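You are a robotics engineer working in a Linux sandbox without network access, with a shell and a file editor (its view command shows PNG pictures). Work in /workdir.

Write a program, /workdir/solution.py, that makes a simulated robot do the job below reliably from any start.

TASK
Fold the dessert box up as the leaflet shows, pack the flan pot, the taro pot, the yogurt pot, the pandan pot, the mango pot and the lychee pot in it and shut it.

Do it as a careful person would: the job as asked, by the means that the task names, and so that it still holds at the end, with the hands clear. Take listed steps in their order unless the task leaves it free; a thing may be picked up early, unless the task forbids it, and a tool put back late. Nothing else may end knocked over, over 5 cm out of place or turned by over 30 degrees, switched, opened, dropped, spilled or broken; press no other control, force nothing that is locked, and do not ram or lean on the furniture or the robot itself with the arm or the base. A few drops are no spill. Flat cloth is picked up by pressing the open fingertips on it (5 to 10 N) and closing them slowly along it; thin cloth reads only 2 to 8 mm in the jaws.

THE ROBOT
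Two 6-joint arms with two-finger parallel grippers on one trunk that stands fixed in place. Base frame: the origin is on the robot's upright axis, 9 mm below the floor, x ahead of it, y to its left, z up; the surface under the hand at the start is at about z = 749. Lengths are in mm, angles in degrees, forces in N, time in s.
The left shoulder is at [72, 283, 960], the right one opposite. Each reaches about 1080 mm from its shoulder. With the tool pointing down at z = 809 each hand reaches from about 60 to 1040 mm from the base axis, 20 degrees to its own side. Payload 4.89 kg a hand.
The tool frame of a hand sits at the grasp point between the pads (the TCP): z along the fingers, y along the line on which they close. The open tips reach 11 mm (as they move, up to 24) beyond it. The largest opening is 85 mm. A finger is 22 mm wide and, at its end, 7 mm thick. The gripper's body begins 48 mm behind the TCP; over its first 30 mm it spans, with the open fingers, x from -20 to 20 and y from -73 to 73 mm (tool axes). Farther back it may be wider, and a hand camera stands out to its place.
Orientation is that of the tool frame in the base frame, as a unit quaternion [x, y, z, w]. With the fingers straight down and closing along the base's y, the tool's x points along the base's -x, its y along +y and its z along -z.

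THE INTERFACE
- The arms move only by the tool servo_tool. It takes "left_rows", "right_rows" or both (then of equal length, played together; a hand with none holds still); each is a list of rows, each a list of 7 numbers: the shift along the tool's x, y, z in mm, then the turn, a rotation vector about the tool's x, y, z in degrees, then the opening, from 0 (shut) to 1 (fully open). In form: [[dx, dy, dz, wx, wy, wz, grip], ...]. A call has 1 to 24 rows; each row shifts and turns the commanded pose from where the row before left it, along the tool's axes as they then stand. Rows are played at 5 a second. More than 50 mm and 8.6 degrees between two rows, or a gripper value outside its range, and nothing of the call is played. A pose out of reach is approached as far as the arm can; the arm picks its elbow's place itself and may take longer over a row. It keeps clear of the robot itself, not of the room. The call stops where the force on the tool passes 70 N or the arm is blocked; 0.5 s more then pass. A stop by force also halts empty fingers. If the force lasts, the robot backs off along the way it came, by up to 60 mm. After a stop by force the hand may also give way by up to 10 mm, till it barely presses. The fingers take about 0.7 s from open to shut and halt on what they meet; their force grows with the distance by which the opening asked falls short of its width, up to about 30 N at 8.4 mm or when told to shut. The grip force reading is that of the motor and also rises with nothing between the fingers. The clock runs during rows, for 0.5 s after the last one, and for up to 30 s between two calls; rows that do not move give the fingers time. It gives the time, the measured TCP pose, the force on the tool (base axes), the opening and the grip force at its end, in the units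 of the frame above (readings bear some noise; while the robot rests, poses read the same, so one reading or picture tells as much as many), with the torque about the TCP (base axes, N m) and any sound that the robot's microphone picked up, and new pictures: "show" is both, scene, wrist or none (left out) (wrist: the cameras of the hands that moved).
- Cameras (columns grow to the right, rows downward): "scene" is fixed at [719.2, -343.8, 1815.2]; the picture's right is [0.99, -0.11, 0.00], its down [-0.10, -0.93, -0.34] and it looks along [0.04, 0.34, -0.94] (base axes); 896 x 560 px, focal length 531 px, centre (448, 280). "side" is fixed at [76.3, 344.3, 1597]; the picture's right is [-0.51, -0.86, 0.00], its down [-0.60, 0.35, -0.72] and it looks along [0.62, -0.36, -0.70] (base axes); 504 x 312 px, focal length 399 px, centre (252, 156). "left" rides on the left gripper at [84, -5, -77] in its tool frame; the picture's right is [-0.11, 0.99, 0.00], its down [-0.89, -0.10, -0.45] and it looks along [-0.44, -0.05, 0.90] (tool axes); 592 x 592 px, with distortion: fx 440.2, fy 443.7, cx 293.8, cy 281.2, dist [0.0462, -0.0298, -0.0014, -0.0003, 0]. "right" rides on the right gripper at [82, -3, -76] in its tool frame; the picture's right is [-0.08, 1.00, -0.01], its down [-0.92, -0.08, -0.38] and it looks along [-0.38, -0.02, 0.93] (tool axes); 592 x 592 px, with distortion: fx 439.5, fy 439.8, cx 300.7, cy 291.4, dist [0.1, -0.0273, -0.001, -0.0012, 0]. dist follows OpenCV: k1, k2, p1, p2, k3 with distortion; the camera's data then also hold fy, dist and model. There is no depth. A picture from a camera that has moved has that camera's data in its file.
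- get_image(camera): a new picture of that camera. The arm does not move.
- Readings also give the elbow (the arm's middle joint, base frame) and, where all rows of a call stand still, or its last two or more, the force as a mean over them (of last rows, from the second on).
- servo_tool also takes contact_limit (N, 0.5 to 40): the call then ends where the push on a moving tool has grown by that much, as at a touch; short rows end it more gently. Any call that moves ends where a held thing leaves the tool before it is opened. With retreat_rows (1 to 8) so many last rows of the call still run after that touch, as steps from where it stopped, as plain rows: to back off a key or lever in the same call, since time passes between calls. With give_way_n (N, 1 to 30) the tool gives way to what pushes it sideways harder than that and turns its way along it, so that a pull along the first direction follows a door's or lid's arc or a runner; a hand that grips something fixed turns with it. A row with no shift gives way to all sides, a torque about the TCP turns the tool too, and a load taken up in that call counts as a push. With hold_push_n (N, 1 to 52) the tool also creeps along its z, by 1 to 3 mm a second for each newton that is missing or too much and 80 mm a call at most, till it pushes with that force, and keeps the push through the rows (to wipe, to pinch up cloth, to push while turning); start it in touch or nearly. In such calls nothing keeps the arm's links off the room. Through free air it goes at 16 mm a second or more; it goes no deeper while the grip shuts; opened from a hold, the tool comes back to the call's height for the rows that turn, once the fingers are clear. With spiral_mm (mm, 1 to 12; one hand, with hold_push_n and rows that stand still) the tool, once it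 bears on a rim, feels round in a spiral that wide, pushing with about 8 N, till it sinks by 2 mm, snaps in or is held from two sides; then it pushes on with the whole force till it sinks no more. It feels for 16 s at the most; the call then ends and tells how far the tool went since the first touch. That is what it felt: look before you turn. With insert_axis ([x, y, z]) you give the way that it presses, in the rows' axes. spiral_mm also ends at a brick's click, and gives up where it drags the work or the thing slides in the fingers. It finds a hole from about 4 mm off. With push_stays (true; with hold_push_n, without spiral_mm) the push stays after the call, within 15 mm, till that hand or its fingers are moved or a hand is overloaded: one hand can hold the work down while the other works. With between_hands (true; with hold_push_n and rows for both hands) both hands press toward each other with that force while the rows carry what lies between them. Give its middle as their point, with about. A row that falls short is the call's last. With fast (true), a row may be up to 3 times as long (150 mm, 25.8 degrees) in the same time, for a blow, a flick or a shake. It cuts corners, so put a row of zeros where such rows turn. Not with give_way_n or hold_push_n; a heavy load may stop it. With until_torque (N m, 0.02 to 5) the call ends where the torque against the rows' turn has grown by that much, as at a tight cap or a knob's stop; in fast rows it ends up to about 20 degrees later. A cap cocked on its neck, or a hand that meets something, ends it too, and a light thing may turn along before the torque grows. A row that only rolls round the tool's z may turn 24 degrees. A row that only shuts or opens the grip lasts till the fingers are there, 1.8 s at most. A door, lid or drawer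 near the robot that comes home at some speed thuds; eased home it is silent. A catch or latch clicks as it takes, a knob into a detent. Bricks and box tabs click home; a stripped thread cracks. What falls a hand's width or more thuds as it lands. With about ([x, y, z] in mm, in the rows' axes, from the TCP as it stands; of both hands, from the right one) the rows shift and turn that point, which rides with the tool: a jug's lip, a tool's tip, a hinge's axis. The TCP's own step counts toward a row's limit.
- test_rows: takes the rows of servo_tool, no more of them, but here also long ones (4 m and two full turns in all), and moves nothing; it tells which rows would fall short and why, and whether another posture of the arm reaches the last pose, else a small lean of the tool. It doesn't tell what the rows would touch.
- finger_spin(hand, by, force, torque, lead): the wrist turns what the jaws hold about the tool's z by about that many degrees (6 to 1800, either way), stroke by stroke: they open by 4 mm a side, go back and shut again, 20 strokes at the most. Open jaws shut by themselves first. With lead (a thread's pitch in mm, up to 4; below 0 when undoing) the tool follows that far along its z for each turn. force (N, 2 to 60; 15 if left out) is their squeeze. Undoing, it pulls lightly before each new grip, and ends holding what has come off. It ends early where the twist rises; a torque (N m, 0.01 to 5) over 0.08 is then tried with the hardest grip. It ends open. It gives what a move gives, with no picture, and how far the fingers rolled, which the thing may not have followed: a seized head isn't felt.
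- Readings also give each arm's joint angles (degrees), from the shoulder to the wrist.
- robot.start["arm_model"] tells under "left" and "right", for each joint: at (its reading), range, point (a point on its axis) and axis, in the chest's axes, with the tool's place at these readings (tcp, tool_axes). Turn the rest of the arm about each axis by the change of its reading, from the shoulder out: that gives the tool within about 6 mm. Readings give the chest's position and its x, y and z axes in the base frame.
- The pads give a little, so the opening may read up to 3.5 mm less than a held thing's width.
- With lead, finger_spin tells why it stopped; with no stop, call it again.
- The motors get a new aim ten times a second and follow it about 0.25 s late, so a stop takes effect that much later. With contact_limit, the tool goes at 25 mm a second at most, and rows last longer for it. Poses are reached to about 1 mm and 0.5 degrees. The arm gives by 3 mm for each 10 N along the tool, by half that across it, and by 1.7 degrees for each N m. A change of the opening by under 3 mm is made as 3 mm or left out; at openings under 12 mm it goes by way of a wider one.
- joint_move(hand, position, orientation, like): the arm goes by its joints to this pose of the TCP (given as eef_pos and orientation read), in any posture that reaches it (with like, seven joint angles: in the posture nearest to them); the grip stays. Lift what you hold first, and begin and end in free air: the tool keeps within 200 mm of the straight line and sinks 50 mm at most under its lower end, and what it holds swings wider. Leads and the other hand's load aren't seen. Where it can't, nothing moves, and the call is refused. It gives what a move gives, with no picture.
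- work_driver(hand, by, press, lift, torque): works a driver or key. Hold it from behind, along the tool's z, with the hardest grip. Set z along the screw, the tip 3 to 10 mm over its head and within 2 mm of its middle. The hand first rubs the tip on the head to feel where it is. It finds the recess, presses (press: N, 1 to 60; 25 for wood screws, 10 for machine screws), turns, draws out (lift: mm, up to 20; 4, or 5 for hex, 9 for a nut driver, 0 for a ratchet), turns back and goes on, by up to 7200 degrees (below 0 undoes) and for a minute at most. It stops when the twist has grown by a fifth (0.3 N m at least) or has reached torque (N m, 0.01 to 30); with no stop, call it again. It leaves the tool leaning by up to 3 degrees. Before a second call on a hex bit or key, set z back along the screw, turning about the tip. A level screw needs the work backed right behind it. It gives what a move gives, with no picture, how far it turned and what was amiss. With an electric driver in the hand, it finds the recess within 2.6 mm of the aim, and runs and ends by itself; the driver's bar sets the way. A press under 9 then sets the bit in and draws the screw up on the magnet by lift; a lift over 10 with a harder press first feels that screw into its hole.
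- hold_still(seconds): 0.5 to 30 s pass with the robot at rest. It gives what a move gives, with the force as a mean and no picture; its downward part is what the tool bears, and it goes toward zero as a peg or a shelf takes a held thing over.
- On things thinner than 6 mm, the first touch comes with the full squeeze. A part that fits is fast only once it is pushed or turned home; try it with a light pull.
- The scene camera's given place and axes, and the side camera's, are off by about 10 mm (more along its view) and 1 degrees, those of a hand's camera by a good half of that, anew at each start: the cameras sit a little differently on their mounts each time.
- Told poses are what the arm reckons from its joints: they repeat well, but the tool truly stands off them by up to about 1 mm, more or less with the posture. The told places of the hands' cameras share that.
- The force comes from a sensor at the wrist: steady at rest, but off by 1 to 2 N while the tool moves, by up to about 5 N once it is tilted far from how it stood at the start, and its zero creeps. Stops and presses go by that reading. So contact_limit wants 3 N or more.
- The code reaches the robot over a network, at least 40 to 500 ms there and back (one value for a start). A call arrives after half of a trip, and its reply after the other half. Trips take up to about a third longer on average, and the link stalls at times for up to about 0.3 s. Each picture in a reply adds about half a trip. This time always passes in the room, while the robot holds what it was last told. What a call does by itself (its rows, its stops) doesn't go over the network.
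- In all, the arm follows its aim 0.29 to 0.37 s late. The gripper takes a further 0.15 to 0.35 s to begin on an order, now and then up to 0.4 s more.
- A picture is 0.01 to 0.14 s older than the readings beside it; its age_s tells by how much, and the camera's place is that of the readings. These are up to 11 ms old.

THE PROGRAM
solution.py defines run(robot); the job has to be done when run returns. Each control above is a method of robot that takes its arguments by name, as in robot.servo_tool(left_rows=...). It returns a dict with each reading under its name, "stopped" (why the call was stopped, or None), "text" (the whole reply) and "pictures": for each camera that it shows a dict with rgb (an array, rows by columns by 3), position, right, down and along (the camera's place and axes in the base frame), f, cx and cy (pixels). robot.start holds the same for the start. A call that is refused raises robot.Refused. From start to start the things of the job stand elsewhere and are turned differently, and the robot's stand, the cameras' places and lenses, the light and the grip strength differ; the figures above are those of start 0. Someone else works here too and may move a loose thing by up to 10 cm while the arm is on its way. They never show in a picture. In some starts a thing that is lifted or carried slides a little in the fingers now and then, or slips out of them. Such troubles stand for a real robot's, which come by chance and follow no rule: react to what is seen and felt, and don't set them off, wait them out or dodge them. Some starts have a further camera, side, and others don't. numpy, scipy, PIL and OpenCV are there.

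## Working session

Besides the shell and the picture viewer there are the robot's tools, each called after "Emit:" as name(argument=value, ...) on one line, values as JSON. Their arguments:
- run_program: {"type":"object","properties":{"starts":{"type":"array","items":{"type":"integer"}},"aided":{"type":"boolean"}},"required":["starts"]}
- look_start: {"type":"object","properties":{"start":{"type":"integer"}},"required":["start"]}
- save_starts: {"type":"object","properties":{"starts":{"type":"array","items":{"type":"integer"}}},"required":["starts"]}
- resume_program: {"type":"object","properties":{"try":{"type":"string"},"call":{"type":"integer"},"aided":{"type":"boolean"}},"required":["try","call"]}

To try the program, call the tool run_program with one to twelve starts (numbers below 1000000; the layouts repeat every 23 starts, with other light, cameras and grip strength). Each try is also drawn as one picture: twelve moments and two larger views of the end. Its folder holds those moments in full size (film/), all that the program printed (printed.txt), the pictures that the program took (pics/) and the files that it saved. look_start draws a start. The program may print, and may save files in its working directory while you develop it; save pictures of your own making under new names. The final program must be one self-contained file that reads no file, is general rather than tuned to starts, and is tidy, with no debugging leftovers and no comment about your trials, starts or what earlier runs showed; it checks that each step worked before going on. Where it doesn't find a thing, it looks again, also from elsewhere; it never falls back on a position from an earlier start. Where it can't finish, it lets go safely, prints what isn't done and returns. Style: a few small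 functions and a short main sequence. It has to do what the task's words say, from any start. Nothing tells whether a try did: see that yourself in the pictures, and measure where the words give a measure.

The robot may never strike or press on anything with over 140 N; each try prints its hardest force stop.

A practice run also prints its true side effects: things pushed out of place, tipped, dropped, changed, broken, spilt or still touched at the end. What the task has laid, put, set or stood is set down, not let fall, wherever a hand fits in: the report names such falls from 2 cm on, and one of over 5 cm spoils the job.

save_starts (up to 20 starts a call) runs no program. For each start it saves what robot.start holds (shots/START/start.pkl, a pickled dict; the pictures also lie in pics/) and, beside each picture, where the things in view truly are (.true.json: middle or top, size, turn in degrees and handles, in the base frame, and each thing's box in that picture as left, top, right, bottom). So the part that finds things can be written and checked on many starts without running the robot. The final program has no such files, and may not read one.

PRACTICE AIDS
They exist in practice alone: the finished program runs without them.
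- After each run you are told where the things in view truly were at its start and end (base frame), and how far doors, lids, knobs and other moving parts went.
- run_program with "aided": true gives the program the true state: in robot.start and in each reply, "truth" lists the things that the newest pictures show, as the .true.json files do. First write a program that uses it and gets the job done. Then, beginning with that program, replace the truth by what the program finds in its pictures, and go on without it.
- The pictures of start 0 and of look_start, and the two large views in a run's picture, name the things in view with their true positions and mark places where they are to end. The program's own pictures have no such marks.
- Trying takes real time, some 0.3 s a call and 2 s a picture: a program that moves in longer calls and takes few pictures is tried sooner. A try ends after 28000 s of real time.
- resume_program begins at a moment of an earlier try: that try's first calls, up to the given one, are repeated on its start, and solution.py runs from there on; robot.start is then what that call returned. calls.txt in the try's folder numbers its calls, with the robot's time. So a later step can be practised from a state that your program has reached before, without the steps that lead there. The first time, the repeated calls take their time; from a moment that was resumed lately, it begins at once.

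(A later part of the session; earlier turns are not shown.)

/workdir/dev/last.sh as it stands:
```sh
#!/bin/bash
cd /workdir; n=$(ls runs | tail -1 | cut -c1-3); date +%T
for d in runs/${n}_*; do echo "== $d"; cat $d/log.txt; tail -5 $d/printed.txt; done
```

```bash
/workdir/dev/last.sh
```

```text
03:32:06
== runs/014_start5
#3 dragged l [ 47.2 -96.5   2.5] e[-1.8 -0.2  3.5] F[-3.7 -1.1  6.7] r [  8.  189.3   2.1] e[-0.8 -0.6  3.1] F[-2.   0.2  6. ]
#6 dragged | 689.0 82.0 749.0 -173.0 0
#9 hold r [-31.2  44.7   7. ] e[-0.8 -0.2 13.8] F[ 3.6 -1.5 28.9]
#11 sweep l [ 44.4 -35.3  42.1] e[ 0.8 -0.3  1.6] F[2.1 0.4 3.1]
#12 folded rs=128 | 690.0 82.0 749.0 -173.0 0
#13 waited l [ 44.5 -35.2  41.6] e[ 0.8 -0.2  1.1] F[1.2 0.4 2.4]
#15 released rs=76 | 690.0 82.0 749.0 -173.0 0
#21 hold r [14.2 45.2  7.3] e[-1.5 -0.  14.3] F[ 3.1  1.3 29.7]
#23 pry0 l [-111.6  -36.3    5.4] e[-3.5 -1.3  2.2] F[-11.8  -0.8   0.5]
#24 pry1 l [-85.4 -34.6  46.8] e[0.  0.4 0.8] F[-0.3 -0.3 -0.3]
#26 pried ls=7 rs=76 | 689.0 82.0 749.0 -173.0 0
#28 sweep l [-43.9 -35.1  40.2] e[-0.6 -0.1  1.8] F[-2.2 -1.3  1.9]
#29 folded ls=129 rs=76 | 688.0 82.0 749.0 -173.0 0
#30 waited l [-43.7 -35.1  40. ] e[-0.4 -0.1  1.6] F[-2.2 -0.3  2. ]
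#32 released ls=77 rs=76 | 689.0 82.0 749.0 -173.0 0
#35 ear l [-81.  -32.3  20.3] e[1.1 0.2 0.3] F[ 0.6 -0.5  0.2]
#36 folded fw=1 lfe=167 ls=66 rs=76 wt=1 | 684.0 78.0 749.0 -171.0 0
#39 released fw=1 lfe=92 ls=67 rs=76 wt=1 | 685.0 78.0 749.0 -171.0 0
#42 ear l [ 81.9 -33.3  20.7] e[-0.2 -0.8  0.7] F[-0.9 -0.5  0.4]
#43 folded fw=1 ls=67 rfe=154 rs=67 wt=1 | 685.0 78.0 749.0 -171.0 0
#46 released fw=1 rfe=86 rs=69 wt=1 | 685.0 78.0 749.0 -171.0 0
   >>#47 stopped in row 2 (right hand): the held thing left the tool; the commanded pose is now the measured one
#53 hold l [ -1.  -41.    9.3] e[-0.9 -0.8 13.7] F[ 5.9 -1.5 31.1]
#56 ear r [-80.9  33.1  20.7] e[1.2 0.6 0.7] F[ 0.4  0.8 -0.2]
#57 folded lbe=162 lfe=91 ls=68 rfe=86 wt=1 | 684.0 80.0 749.0 -171.0 0
#60 released lbe=89 lfe=92 ls=68 rfe=86 wt=1 | 684.0 80.0 749.0 -171.0 0
#63 ear r [83.1 33.4 20.4] e[1.  0.9 0.4] F[-0.4  0.3  0.3]
#64 folded lfe=99 ls=67 rbe=171 rfe=83 rs=68 wt=1 | 689.0 81.0 749.0 -167.0 0
#67 released lfe=93 rbe=94 rfe=83 rs=67 wt=1 | 690.0 82.0 749.0 -167.0 0
#73 hold r [14.  25.5  7.1] e[-1.6  0.2 14.9] F[ 6.6  2.7 29.5]
#74 tray lbe=89 lfe=92 ls=65 rbe=89 rfe=83 rs=64 | 689.0 81.0 749.0 -167.0 0
#76 pry0 l [   1.1 -150.1    7.4] e[ 1.1 -3.9  0.5] F[  0.6 -11.    2.8]
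#77 pry1 l [   1.3 -125.7   73.5] e[ 1.3 -1.2  0.2] F[ 0.2 -4.7  0.3]
#79 pried fw=5 lbe=89 rbe=89 rfe=83 rs=64 wt=-1 | 689.0 81.0 749.0 -167.0 0
#82 sweep l [  0.6 -45.2 109.4] e[ 0.6  0.7 -1.3] F[ 0.  -0.3  0.1]
#83 folded fw=5 lbe=89 lfe=92 ls=65 rbe=89 rfe=83 rs=64 | 689.0 81.0 749.0 -167.0 0
#84 waited l [  0.9 -45.6 110. ] e[ 0.9  0.3 -0.7] F[ 0.  -0.3  0. ]
#86 released fw=5 lbe=89 rbe=89 rfe=83 rs=64 wt=-1 | 689.0 81.0 749.0 -167.0 0
#88 up l [ -15.1 -103.5   99.1] e[-0.1 -0.1 -1.2] F[ 0.3  0.  -0.5]
#89 up fw=5 lbe=89 lfe=92 rbe=89 rs=64 wt=-1 | 689.0 81.0 749.0 -167.0 0
#90 over l [-14.9 -49.8  52. ] e[ 0.1 -0.5 -1.4] F[ 0.7 -0.3 -0.1]
#91 over fw=5 lbe=89 lfe=92 rbe=89 rfe=83 rs=64 wt=-1 | 689.0 81.0 749.0 -167.0 0
#92 down 205 51 50.5 l [-14.5 -52.   35.7] e[ 0.5  0.1 -1.5] F[ 0.5 -0.   0. ]
#93 down fw=5 lbe=89 lfe=92 rbe=89 rfe=83 rs=64 wt=-1 | 689.0 81.0 749.0 -167.0 0
#94 down 225 43 42.6 l [-14.9 -56.6  24.6] e[ 0.1 -0.4 -1.1] F[0.4 0.1 0.3]
#95 down fw=5 lbe=89 lfe=92 rbe=89 rfe=83 rs=64 wt=-1 | 689.0 81.0 749.0 -167.0 0
#96 down 245 31 31.2 l [-14.6 -62.4  16.8] e[ 0.4 -0.3 -1.3] F[ 0.7 -0.2 -0.4]
#97 down fw=5 lbe=89 lfe=92 rbe=89 rfe=83 wt=-1 | 689.0 81.0 749.0 -167.0 0
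#98 down 262 19 19.4 l [-14.6 -68.3  14.1] e[ 0.4 -0.1 -1.3] F[ 0.4  0.6 -0.5]
#99 down fw=5 lbe=89 lfe=92 rbe=89 rfe=83 wt=-1 | 689.0 81.0 749.0 -167.0 0
#101 pinch 0.0 l [-14.3 -69.7  15.9] e[ 0.7 -0.2 -1.6] F[ 0.2  0.6 -0.2]
#102 pinch fw=5 lbe=89 lfe=92 rbe=89 rfe=83 wt=-1 | 689.0 81.0 749.0 -167.0 0
#105 free fw=5 lbe=89 lfe=92 ls=65 rbe=89 rfe=83 rs=64 | 689.0 81.0 749.0 -167.0 0
#106 end fw=5 lbe=89 lfe=92 ls=65 rbe=89 rfe=83 rs=64 | 689.0 81.0 749.0 -167.0 0
```

```bash
cd /workdir && cat dev/core.py dev/dbg.py dev/fold.py dev/e4.py && ls runs
```

```text
import cv2
import numpy as np
from scipy.optimize import least_squares
from scipy.spatial.transform import Rotation

HANDS = ("left", "right")
UP = np.array([0.0, 0.0, 1.0])
FULL_GAP = 85.0


class Trouble(Exception):
    """A step that could not be done."""


def unit(v):
    v = np.asarray(v, float)
    return v / max(np.linalg.norm(v), 1e-9)


def heading(deg):
    return np.array([np.cos(np.radians(deg)), np.sin(np.radians(deg)), 0.0])


def turn(rotvec_deg):
    return Rotation.from_rotvec(rotvec_deg, degrees=True).as_matrix()


def tool_axes(lean, roll):
    """Fingers down, rolled about the vertical, the wrist then leant toward `lean` (degrees)."""
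    return turn([-lean[1], lean[0], 0]) @ turn([0, 0, roll]) @ np.diag([-1.0, 1.0, -1.0])


def finger_length(gap):
    """How far the fingertips reach beyond the TCP at this opening."""
    return np.sqrt(57.0 ** 2 - (gap / 2 - 5.6) ** 2) - 32.4


def hand_pose(tip, lean=(0, 0), roll=0.0, gap=0.0, finger=None):
    """[x, y, z, lean x, lean y, roll, gap] of the point midway between the fingertips.

    With `finger` (a direction), `tip` is the pad edge of the finger on that side."""
    tip = np.array(tip, float)
    if finger is not None:
        across = tool_axes(lean, roll)[:, 1]
        tip -= np.sign(across @ finger) * across * gap / 2
    return np.array([*tip, lean[0], lean[1], roll, gap])


def tcp_of(pose):
    axes = tool_axes(pose[3:5], pose[5])
    return pose[:3] - finger_length(pose[6]) * axes[:, 2], axes


class Arms:
    """Moves the hands through poses and keeps track of what was commanded."""

    def __init__(self, robot):
        self.robot, self.reply = robot, robot.start
        self.aim = {h: self.measured(h, min(FULL_GAP, self.gap(h))) for h in HANDS}

    def gap(self, hand):
        return self.reply[hand + "_finger_gap"]

    def force(self, hand):
        return np.array(self.reply[hand + "_contact_force"])

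    def measured(self, hand, gap=None):
        gap = self.aim[hand][6] if gap is None else gap
        axes = Rotation.from_quat(self.reply[hand + "_orientation"]).as_matrix()
        lean = -unit(axes[:2, 2]) * np.degrees(np.arccos(min(1.0, -axes[2, 2])))
        rolled = turn([lean[1], -lean[0], 0]) @ -axes[:, 0]
        tip = self.reply[hand + "_eef_pos"] + finger_length(gap) * axes[:, 2]
        return hand_pose(tip, lean, np.degrees(np.arctan2(rolled[1], rolled[0])), gap)

    def steps(self, hand, poses, speed):
        path = [self.aim[hand]]
        for pose in poses:
            start, change = path[-1], pose - path[-1]
            count = max(np.linalg.norm(change[:3]) * 5 / speed, np.linalg.norm(change[3:6]) / 6.5, 1)
            path += [start + change * k for k in np.linspace(0, 1, int(np.ceil(count)) + 1)[1:]]
        return path

    def move(self, hand, *poses, speed=190, **options):
        return self.move_both({hand: poses}, speed, **options)

    def move_both(self, ways, speed=190, **options):
        """Plays the poses at `speed` mm/s. True if they were played to the end."""
        paths = {h: self.steps(h, poses, speed) for h, poses in ways.items()}
        count = max(map(len, paths.values()))
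        paths = {h: p + p[-1:] * (count - len(p)) for h, p in paths.items()}
        for first in range(0, count - 1, 24):
            parts = {h: p[first:first + 25] for h, p in paths.items()}
            rows = {h + "_rows": [row_between(a, b) for a, b in zip(p, p[1:])] for h, p in parts.items()}
            self.reply = self.robot.servo_tool(show="none", **rows, **options)
            short = self.reply["stopped"] or "out of reach" in self.reply["text"]
            for h, part in parts.items():
                self.aim[h] = self.measured(h, part[-1][6]) if short else part[-1]
            if self.reply["stopped"]:
                return False
        return not short

    def shift(self, hand, by, speed=190, gap=None, **options):
        pose = self.aim[hand] + [*by, 0, 0, 0, 0]
        pose[6] = pose[6] if gap is None else gap
        return self.move(hand, pose, speed=speed, **options)

    def travel(self, hand, pose, height, careful=0.0):
        """Up to `height`, across and down to the pose, feeling its way over the last `careful` mm."""
        rise, over, near = self.aim[hand].copy(), pose.copy(), pose.copy()
        near[2] += careful
        rise[2], over[2] = max(rise[2], height), max(near[2], height)
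        done = self.move(hand, rise, over, near)
        if not done or careful and not self.move(hand, pose, speed=25, contact_limit=8):
            raise Trouble(f"the {hand} hand did not get to its place")

    def wait(self, seconds):
        self.reply = self.robot.hold_still(seconds=seconds)


def row_between(a, b):
    (from_at, from_axes), (to_at, to_axes) = tcp_of(a), tcp_of(b)
    spin = Rotation.from_matrix(from_axes.T @ to_axes).as_rotvec(degrees=True)
    return [float(x) for x in (*(from_axes.T @ (to_at - from_at)), *spin, np.clip(b[6] / FULL_GAP, 0, 1))]

np.set_printoptions(precision=1, suppress=True, linewidth=200)
_log = open('log.txt', 'w')
def log(*a):
    _log.write(' '.join(map(str, a)) + '\n'); _log.flush()
class Spy:
    """wraps robot: logs odd reply lines, collects truth"""
    def __init__(s, robot):
        s.r = robot; s.start = robot.start; s.Refused = robot.Refused; s.T = {}; s.n = 0; s.fresh = set(); s.note(robot.start)
    def note(s, r):
        tr = r.get('truth') or []
        if isinstance(tr, dict): tr = tr['things']
        for t in tr: s.T[t['name'].replace('dessert box ', '')] = t
        s.fresh = {t['name'].replace('dessert box ', '') for t in tr}
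    def __getattr__(s, name):
        def call(**kw):
            r = getattr(s.r, name)(**kw); s.n += 1; s.note(r)
            if name != 'get_image':
                for l in r['text'].split('\n'):
                    if l and not l.startswith(('t:', 'left_', 'right_', 'chest', 'left joints', 'right joints', 'hardest', 'stops so')) and 'by as much as was asked' not in l: log(f'   >>#{s.n}', l[:260])
            return r
        return call
    def ang(s, tag='', *cams):
        fresh = set()
        for c in cams or ('scene',):
            s.get_image(camera=c); fresh |= s.fresh
        if not s.T: return log(f'#{s.n}', tag)
        b = s.T['dessert box']
        log(f'#{s.n}', tag, *[f"{''.join(w[0] for w in n.split())}={t['now']:.0f}" for n, t in sorted(s.T.items()) if 'now' in t and n in fresh and abs(t['now']) > .5], '|', *b['centre'], b['yaw'], b['tilt'])


U, V = np.array([1.0, 0, 0]), np.array([0, 1.0, 0])


class Box:
    """The box's own frame: u toward the robot, v toward the lid, z up from the table."""

    def __init__(self, origin, yaw, width, depth, height):
        self.origin, self.yaw = np.array(origin, float), yaw
        self.w, self.d, self.h = width / 2, depth / 2, height
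        self.mirror = 1 if heading(yaw)[0] < 0 else -1
        self.front_hand, self.lid_hand = HANDS[::self.mirror]

    def axes(self):
        return np.column_stack([self.mirror * heading(self.yaw), heading(self.yaw + 90), UP])

    def at(self, point):
        return self.origin + np.asarray(point, float) @ self.axes().T

    def local(self, point):
        return (np.asarray(point, float) - self.origin) @ self.axes()

    def pose(self, point, lean=0 * U, camera=U, gap=0.0, finger=None):
        axes = self.axes()
        back = -axes @ camera
        return hand_pose(self.at(point), axes @ lean, np.degrees(np.arctan2(back[1], back[0])), gap,
                         None if finger is None else axes @ finger)


def swung(hinge, out, angle, reach, behind=0.0, up=UP):
    """The point `reach` from a hinge and `behind` a panel that has been folded by `angle`."""
    c, s = heading(angle)[:2]
    return hinge + (reach * c + behind * s) * out + (reach * s - behind * c) * up


def aside(arms, box, hand):
    v = -220 if hand == box.front_hand else 330
    arms.travel(hand, box.pose([60, v, 150], gap=arms.aim[hand][6]), box.origin[2] + 110)


def let_go(arms, hand):
    arms.shift(hand, 14 * UP, speed=40)
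    arms.shift(hand, 8 * UP, speed=20, gap=min(FULL_GAP, arms.aim[hand][6] + 5))


def drag(arms, box, goal):
    spots = {box.front_hand: -(box.d + 25) * V - 30 * U, box.lid_hand: (box.d + box.h + 60) * V - 30 * U}
    over = {h: [box.pose(p + 70 * UP), box.pose(p + 12 * UP)] for h, p in spots.items()}
    arms.move_both(over)
    arms.move_both({h: [box.pose(p - 1 * UP)] for h, p in spots.items()}, speed=20)
    arms.move_both({h: [box.pose(p - UP) + k * (goal.pose(p - UP) - box.pose(p - UP)) for k in np.linspace(0, 1, 12)] for h, p in spots.items()})
    st(arms, box, 'dragged')
    arms.move_both({h: [goal.pose(p + 4 * UP)] for h, p in spots.items()}, speed=20)
    arms.move_both({h: [goal.pose(p + 80 * UP)] for h, p in spots.items()})


def hold(arms, box, hand, point, lean, camera, gap):
    arms.travel(hand, box.pose(point + 18 * UP, lean, camera, gap), box.origin[2] + 80)
    arms.shift(hand, -22 * UP, speed=12, contact_limit=4)
    arms.shift(hand, -15 * UP, speed=25)
    st(arms, box, 'hold', hand)


def pry(arms, box, hand, hinge, out, length, camera, rise=55, lean=5):
    def at(point):
        return box.pose(point, lean * out, camera, 85, out)
    edge = hinge + length * out
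    arms.travel(hand, at(edge + 7 * out + 8 * UP), box.origin[2] + 80)
    arms.move(hand, at(edge + 7 * out - 1.0 * UP), at(edge - 6 * out - 0.5 * UP), speed=15)
    st(arms, box, 'pry0', hand)
    arms.move(hand, *[at(swung(hinge, out, a, length - 7) + 0.5 * UP) for a in np.linspace(0, rise, 10)[1:]], speed=40)
    st(arms, box, 'pry1', hand)
    arms.move(hand, at(swung(hinge, out, rise, length + 8)), at(swung(hinge, out, rise / 2, length + 16)), speed=60)


def sweep(arms, box, hand, hinge, out, length, camera, angle, seconds, below=False):
    def at(point, lean):
        return box.pose(point, lean * out, camera, 50, out)
    hinge = hinge + 1.5 * UP
    lean0, lean1 = (45, 10) if below else (5, 5)
    arc = []
    for a in np.linspace(0 if below else 16, angle, 16):
        lean = np.interp(a, [10, 70], [lean0, lean1])
        slope = max(a, 90 + lean) if False else max(a, 90 - lean)
        arc.append(at(swung(swung(hinge, out, a, length, 1.5), out, slope, -12), lean))
    start = arc[0] + [*(box.axes() @ out * 12), 0, 0, 0, 0]
    arms.travel(hand, start, box.origin[2] + (80 if below else 0))
    arms.move(hand, *arc, speed=50)
    st(arms, box, 'sweep', hand); arms.robot.ang('folded', hand)
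    arms.wait(seconds)
    st(arms, box, 'waited', hand)
    arms.move(hand, *arc[:6:-2], speed=100)
    arms.robot.ang('released', hand)


def fold_ear(arms, box, hand, side, end, seconds):
    hinge = side * box.w * U + end * (box.d - 3.5) * V + 20 * UP
    def at(angle):
        c, s = np.abs(heading(angle)[:2])
        return box.pose(swung(hinge, end * V, angle, 38, 1.5 + 11.5 * (c + s), -side * U), 0 * V, end * V)
    arms.travel(hand, at(-40), box.origin[2] + 75, box.h - 15)
    arms.move(hand, *[at(a) for a in np.linspace(-20, 176, 15)], speed=70)
    st(arms, box, 'ear', hand); arms.robot.ang('folded', hand)
    arms.wait(seconds)
    arms.move(hand, *[at(a) for a in np.linspace(160, 70, 5)], speed=110)
    arms.robot.ang('released', hand)


def roll_front(arms, box, hand):
    u, lean = -15 * U, -12 * V
    foot = u - box.d * V + 1.5 * UP
    top = foot + (box.h - 0.7) * UP + 3.5 * V
    def at(point, gap=50):
        return box.pose(point, lean, U, gap, V)
    reach = 2 * box.h - 12
    arms.travel(hand, at(swung(foot, -V, 25, reach + 45)), box.origin[2] + 130)
    up = [at(swung(foot, -V, a, reach, 6)) for a in np.linspace(25, 90, 6)]
    over = [at(swung(top - 3.5 * V, -V, a, box.h - 10, 4)) for a in np.linspace(100, 185, 8)]
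    arms.move(hand, *up, speed=60); st(arms, box, 'up', hand); arms.robot.ang('up', hand)
    arms.move(hand, *over, speed=40); st(arms, box, 'over', hand); arms.robot.ang('over', hand)
    for a in (205, 225, 245, 262):
        tip = swung(top + 3.5 * V, -V, a, box.h - 16, 1.5)
        gap = tip[1] + box.d + 5
        arms.move(hand, at(tip, gap), speed=20); st(arms, box, f'down {a} {gap:.0f} {arms.gap(hand)}', hand); arms.robot.ang('down', hand)
    arms.move(hand, box.pose(foot + 3.5 * V + 16 * UP, 0 * V, U, 16), speed=20)
    arms.shift(hand, 0 * UP, gap=0); st(arms, box, f'pinch {arms.gap(hand)}', hand); arms.robot.ang('pinch', hand)
    arms.shift(hand, 0 * UP, gap=40)
    arms.shift(hand, 100 * UP); arms.robot.ang('free', hand)


def st(arms, box, tag, *hands):
    log(f'#{arms.robot.n}', tag, *[f"{h[0]} {box.local(arms.measured(h)[:3])} e{(arms.measured(h) - arms.aim[h])[:3] @ box.axes()} F{arms.force(h) @ box.axes()}" for h in hands or HANDS])


def true_box(robot, h):
    b = robot.T['dessert box']
    return Box([*b['centre'][:2], b['foot_top_z'][0] + .4], b['yaw'], *b['size'][:2], h)


def run(robot):
    robot = Spy(robot); arms = Arms(robot)
    H = 58
    box = true_box(robot, H); F, L = box.front_hand, box.lid_hand
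    drag(arms, box, Box([680, 80, box.origin[2]], -171, box.w * 2, box.d * 2, H))
    robot.ang('dragged'); box = true_box(robot, H)
    hold(arms, box, L, 45 * V - 30 * U, 30 * V, -V, 70)
    sweep(arms, box, F, box.w * U - 35 * V, U, box.h, -V, 133, 10, True); box = true_box(robot, H)
    arms.travel(F, box.pose([0, -100, 100], camera=-V, gap=85), box.origin[2] + 100)
    let_go(arms, L); hold(arms, box, L, 45 * V + 15 * U, 30 * V, -V, 55)
    pry(arms, box, F, -box.w * U - 35 * V, -U, box.h, -V); robot.ang('pried', F); box = true_box(robot, H)
    sweep(arms, box, F, -box.w * U - 35 * V, -U, box.h, -V, 133, 30); box = true_box(robot, H)
    fold_ear(arms, box, F, -1, -1, 1)
    fold_ear(arms, box, F, 1, -1, 1); box = true_box(robot, H)
    let_go(arms, L); aside(arms, box, L)
    hold(arms, box, F, -40 * V, -30 * V, V, 40)
    fold_ear(arms, box, L, -1, 1, 1)
    fold_ear(arms, box, L, 1, 1, 1); box = true_box(robot, H)
    let_go(arms, F); aside(arms, box, F)
    hold(arms, box, L, 25 * V + 15 * U, 25 * V, V, 30)
    robot.ang('tray', 'scene'); box = true_box(robot, H)
    pry(arms, box, F, -box.d * V, -V, 2 * box.h + 5, U, 35, 10); robot.ang('pried', F); box = true_box(robot, H)
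    sweep(arms, box, F, -box.d * V, -V, 2 * box.h + 3, U, 92, 5); box = true_box(robot, H)
    roll_front(arms, box, F)
    robot.ang('end', 'scene')
003_start0
004_start0
005_start0
006_start0
007_start0
008_start0
009_start0
009_start23
010_start0
011_start0
012_start5
013_start5
014_start5
```

```bash
cd /workdir && cat dev/last.sh dev/mont.py dev/vis.py; ls runs/014 runs/014/pics | head -80; cat runs/014/log.txt; nproc; free -g
```

```text
#!/bin/bash
cd /workdir; n=$(ls runs | tail -1 | cut -c1-3); date +%T
for d in runs/${n}_*; do echo "== $d"; cat $d/log.txt; tail -5 $d/printed.txt; done
import sys, cv2, numpy as np, os
# mont.py out cols width files...
out, cols, w = sys.argv[1], int(sys.argv[2]), int(sys.argv[3])
ims=[]
for f in sys.argv[4:]:
    crop=None
    if ':' in f: f,c=f.split(':'); crop=list(map(int,c.split(',')))
    im=cv2.imread(f)
    if crop: im=im[crop[1]:crop[3],crop[0]:crop[2]]
    s=w/im.shape[1]
    im=cv2.resize(im,None,fx=s,fy=s,interpolation=cv2.INTER_AREA if s<1 else cv2.INTER_CUBIC)
    im=cv2.resize(im,(w,im.shape[0]))
    cv2.putText(im,os.path.basename(f)[:-4],(3,14),0,0.5,(0,0,255),1)
    ims.append(im)
rows=[]
for i in range(0,len(ims),cols):
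    r=ims[i:i+cols]; h=max(x.shape[0] for x in r)
    r=[np.pad(x,((0,h-x.shape[0]),(0,0),(0,0))) for x in r]+[np.zeros((h,w,3),np.uint8)]*(cols-len(r))
    rows.append(np.hstack(r))
cv2.imwrite(out,np.vstack(rows))
import cv2, json, numpy as np
def load(f):
    c=json.load(open(f[:-4]+'.json')); c['rgb']=cv2.imread(f)[:,:,::-1].copy(); return c
def project(c,P):
    d=np.asarray(P,float)-c['position']
    z=d@np.asarray(c['along']); x=d@np.asarray(c['right'])/z; y=d@np.asarray(c['down'])/z
    if 'dist' in c:
        k1,k2,p1,p2,k3=c['dist']; r2=x*x+y*y; s=1+k1*r2+k2*r2*r2+k3*r2**3
        x,y=np.where(r2<1.2,x*s+2*p1*x*y+p2*(r2+2*x*x),9),y*s+p1*(r2+2*y*y)+2*p2*x*y
    return np.stack([c['f']*x+c['cx'],c.get('fy',c['f'])*y+c['cy']],-1)
def ortho(c,o,yaw,xr,yr,z,s):
    a=np.radians(yaw); X,Y=np.meshgrid(np.arange(*xr,1/s),np.arange(*yr,1/s),indexing='ij')
    P=np.stack([o[0]+np.cos(a)*X-np.sin(a)*Y,o[1]+np.sin(a)*X+np.cos(a)*Y,X*0+z],-1)
    uv=project(c,P).astype(np.float32)
    return cv2.remap(c['rgb'],uv[...,0],uv[...,1],cv2.INTER_CUBIC)
2
               total        used        free      shared  buff/cache   available
Mem:               3           0           3           0           0           3
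Swap:              0           0           0ls: cannot access 'runs/014': No such file or directory
ls: cannot access 'runs/014/pics': No such file or directory
cat: runs/014/log.txt: No such file or directory
```

```bash
cd /workdir && cat runs/014_start5/log.txt; ls runs/014_start5 runs/014_start5/pics runs/014_start5/film; tail -30 runs/014_start5/calls.txt
```

```text
#3 dragged l [ 47.2 -96.5   2.5] e[-1.8 -0.2  3.5] F[-3.7 -1.1  6.7] r [  8.  189.3   2.1] e[-0.8 -0.6  3.1] F[-2.   0.2  6. ]
#6 dragged | 689.0 82.0 749.0 -173.0 0
#9 hold r [-31.2  44.7   7. ] e[-0.8 -0.2 13.8] F[ 3.6 -1.5 28.9]
#11 sweep l [ 44.4 -35.3  42.1] e[ 0.8 -0.3  1.6] F[2.1 0.4 3.1]
#12 folded rs=128 | 690.0 82.0 749.0 -173.0 0
#13 waited l [ 44.5 -35.2  41.6] e[ 0.8 -0.2  1.1] F[1.2 0.4 2.4]
#15 released rs=76 | 690.0 82.0 749.0 -173.0 0
#21 hold r [14.2 45.2  7.3] e[-1.5 -0.  14.3] F[ 3.1  1.3 29.7]
#23 pry0 l [-111.6  -36.3    5.4] e[-3.5 -1.3  2.2] F[-11.8  -0.8   0.5]
#24 pry1 l [-85.4 -34.6  46.8] e[0.  0.4 0.8] F[-0.3 -0.3 -0.3]
#26 pried ls=7 rs=76 | 689.0 82.0 749.0 -173.0 0
#28 sweep l [-43.9 -35.1  40.2] e[-0.6 -0.1  1.8] F[-2.2 -1.3  1.9]
#29 folded ls=129 rs=76 | 688.0 82.0 749.0 -173.0 0
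#30 waited l [-43.7 -35.1  40. ] e[-0.4 -0.1  1.6] F[-2.2 -0.3  2. ]
#32 released ls=77 rs=76 | 689.0 82.0 749.0 -173.0 0
#35 ear l [-81.  -32.3  20.3] e[1.1 0.2 0.3] F[ 0.6 -0.5  0.2]
#36 folded fw=1 lfe=167 ls=66 rs=76 wt=1 | 684.0 78.0 749.0 -171.0 0
#39 released fw=1 lfe=92 ls=67 rs=76 wt=1 | 685.0 78.0 749.0 -171.0 0
#42 ear l [ 81.9 -33.3  20.7] e[-0.2 -0.8  0.7] F[-0.9 -0.5  0.4]
#43 folded fw=1 ls=67 rfe=154 rs=67 wt=1 | 685.0 78.0 749.0 -171.0 0
#46 released fw=1 rfe=86 rs=69 wt=1 | 685.0 78.0 749.0 -171.0 0
   >>#47 stopped in row 2 (right hand): the held thing left the tool; the commanded pose is now the measured one
#53 hold l [ -1.  -41.    9.3] e[-0.9 -0.8 13.7] F[ 5.9 -1.5 31.1]
#56 ear r [-80.9  33.1  20.7] e[1.2 0.6 0.7] F[ 0.4  0.8 -0.2]
#57 folded lbe=162 lfe=91 ls=68 rfe=86 wt=1 | 684.0 80.0 749.0 -171.0 0
#60 released lbe=89 lfe=92 ls=68 rfe=86 wt=1 | 684.0 80.0 749.0 -171.0 0
#63 ear r [83.1 33.4 20.4] e[1.  0.9 0.4] F[-0.4  0.3  0.3]
#64 folded lfe=99 ls=67 rbe=171 rfe=83 rs=68 wt=1 | 689.0 81.0 749.0 -167.0 0
#67 released lfe=93 rbe=94 rfe=83 rs=67 wt=1 | 690.0 82.0 749.0 -167.0 0
#73 hold r [14.  25.5  7.1] e[-1.6  0.2 14.9] F[ 6.6  2.7 29.5]
#74 tray lbe=89 lfe=92 ls=65 rbe=89 rfe=83 rs=64 | 689.0 81.0 749.0 -167.0 0
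#76 pry0 l [   1.1 -150.1    7.4] e[ 1.1 -3.9  0.5] F[  0.6 -11.    2.8]
#77 pry1 l [   1.3 -125.7   73.5] e[ 1.3 -1.2  0.2] F[ 0.2 -4.7  0.3]
#79 pried fw=5 lbe=89 rbe=89 rfe=83 rs=64 wt=-1 | 689.0 81.0 749.0 -167.0 0
#82 sweep l [  0.6 -45.2 109.4] e[ 0.6  0.7 -1.3] F[ 0.  -0.3  0.1]
#83 folded fw=5 lbe=89 lfe=92 ls=65 rbe=89 rfe=83 rs=64 | 689.0 81.0 749.0 -167.0 0
#84 waited l [  0.9 -45.6 110. ] e[ 0.9  0.3 -0.7] F[ 0.  -0.3  0. ]
#86 released fw=5 lbe=89 rbe=89 rfe=83 rs=64 wt=-1 | 689.0 81.0 749.0 -167.0 0
#88 up l [ -15.1 -103.5   99.1] e[-0.1 -0.1 -1.2] F[ 0.3  0.  -0.5]
#89 up fw=5 lbe=89 lfe=92 rbe=89 rs=64 wt=-1 | 689.0 81.0 749.0 -167.0 0
#90 over l [-14.9 -49.8  52. ] e[ 0.1 -0.5 -1.4] F[ 0.7 -0.3 -0.1]
#91 over fw=5 lbe=89 lfe=92 rbe=89 rfe=83 rs=64 wt=-1 | 689.0 81.0 749.0 -167.0 0
#92 down 205 51 50.5 l [-14.5 -52.   35.7] e[ 0.5  0.1 -1.5] F[ 0.5 -0.   0. ]
#93 down fw=5 lbe=89 lfe=92 rbe=89 rfe=83 rs=64 wt=-1 | 689.0 81.0 749.0 -167.0 0
#94 down 225 43 42.6 l [-14.9 -56.6  24.6] e[ 0.1 -0.4 -1.1] F[0.4 0.1 0.3]
#95 down fw=5 lbe=89 lfe=92 rbe=89 rfe=83 rs=64 wt=-1 | 689.0 81.0 749.0 -167.0 0
#96 down 245 31 31.2 l [-14.6 -62.4  16.8] e[ 0.4 -0.3 -1.3] F[ 0.7 -0.2 -0.4]
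#97 down fw=5 lbe=89 lfe=92 rbe=89 rfe=83 wt=-1 | 689.0 81.0 749.0 -167.0 0
#98 down 262 19 19.4 l [-14.6 -68.3  14.1] e[ 0.4 -0.1 -1.3] F[ 0.4  0.6 -0.5]
#99 down fw=5 lbe=89 lfe=92 rbe=89 rfe=83 wt=-1 | 689.0 81.0 749.0 -167.0 0
#101 pinch 0.0 l [-14.3 -69.7  15.9] e[ 0.7 -0.2 -1.6] F[ 0.2  0.6 -0.2]
#102 pinch fw=5 lbe=89 lfe=92 rbe=89 rfe=83 wt=-1 | 689.0 81.0 749.0 -167.0 0
#105 free fw=5 lbe=89 lfe=92 ls=65 rbe=89 rfe=83 rs=64 | 689.0 81.0 749.0 -167.0 0
#106 end fw=5 lbe=89 lfe=92 ls=65 rbe=89 rfe=83 rs=64 | 689.0 81.0 749.0 -167.0 0
runs/014_start5:
calls.txt
film
film.png
log.txt
pics
printed.txt
solution.py

runs/014_start5/film:
00_0s.png
01_17s.png
02_38s.png
03_57s.png
04_68s.png
05_111s.png
06_126s.png
07_153s.png
08_172s.png
09_200s.png
10_229s.png
11_243s.png

runs/014_start5/pics:
000_left.json
000_left.png
000_right.json
000_right.png
000_scene.json
000_scene.png
000_side.json
000_side.png
007_scene.json
007_scene.png
015_left.json
015_left.png
019_left.json
019_left.png
034_left.json
034_left.png
038_left.json
038_left.png
042_left.json
042_left.png
047_left.json
047_left.png
051_left.json
051_left.png
056_left.json
056_left.png
060_left.json
060_left.png
074_right.json
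074_right.png
078_right.json
078_right.png
083_right.json
083_right.png
086_right.json
086_right.png
094_scene.json
094_scene.png
099_left.json
099_left.png
104_left.json
104_left.png
108_left.json
108_left.png
111_left.json
111_left.png
114_left.json
114_left.png
116_left.json
116_left.png
118_left.json
118_left.png
120_left.json
120_left.png
122_left.json
122_left.png
125_left.json
125_left.png
129_left.json
129_left.png
130_scene.json
130_scene.png
77 198.4 s servo_tool
78 200.3 s servo_tool
79 200.5 s get_image
80 201.9 s servo_tool
81 207.6 s servo_tool
82 209.8 s servo_tool
83 209.9 s get_image
84 215.6 s hold_still
85 218.0 s servo_tool
86 218.1 s get_image
87 220.3 s servo_tool
88 224.8 s servo_tool
89 224.9 s get_image
90 229.0 s servo_tool
91 229.1 s get_image
92 230.9 s servo_tool
93 231.0 s get_image
94 233.3 s servo_tool
95 233.4 s get_image
96 234.8 s servo_tool
97 235.0 s get_image
98 236.3 s servo_tool
99 236.5 s get_image
100 238.3 s servo_tool
101 239.7 s servo_tool
102 239.8 s get_image
103 241.5 s servo_tool
104 242.9 s servo_tool
105 243.0 s get_image
106 243.2 s get_image
```

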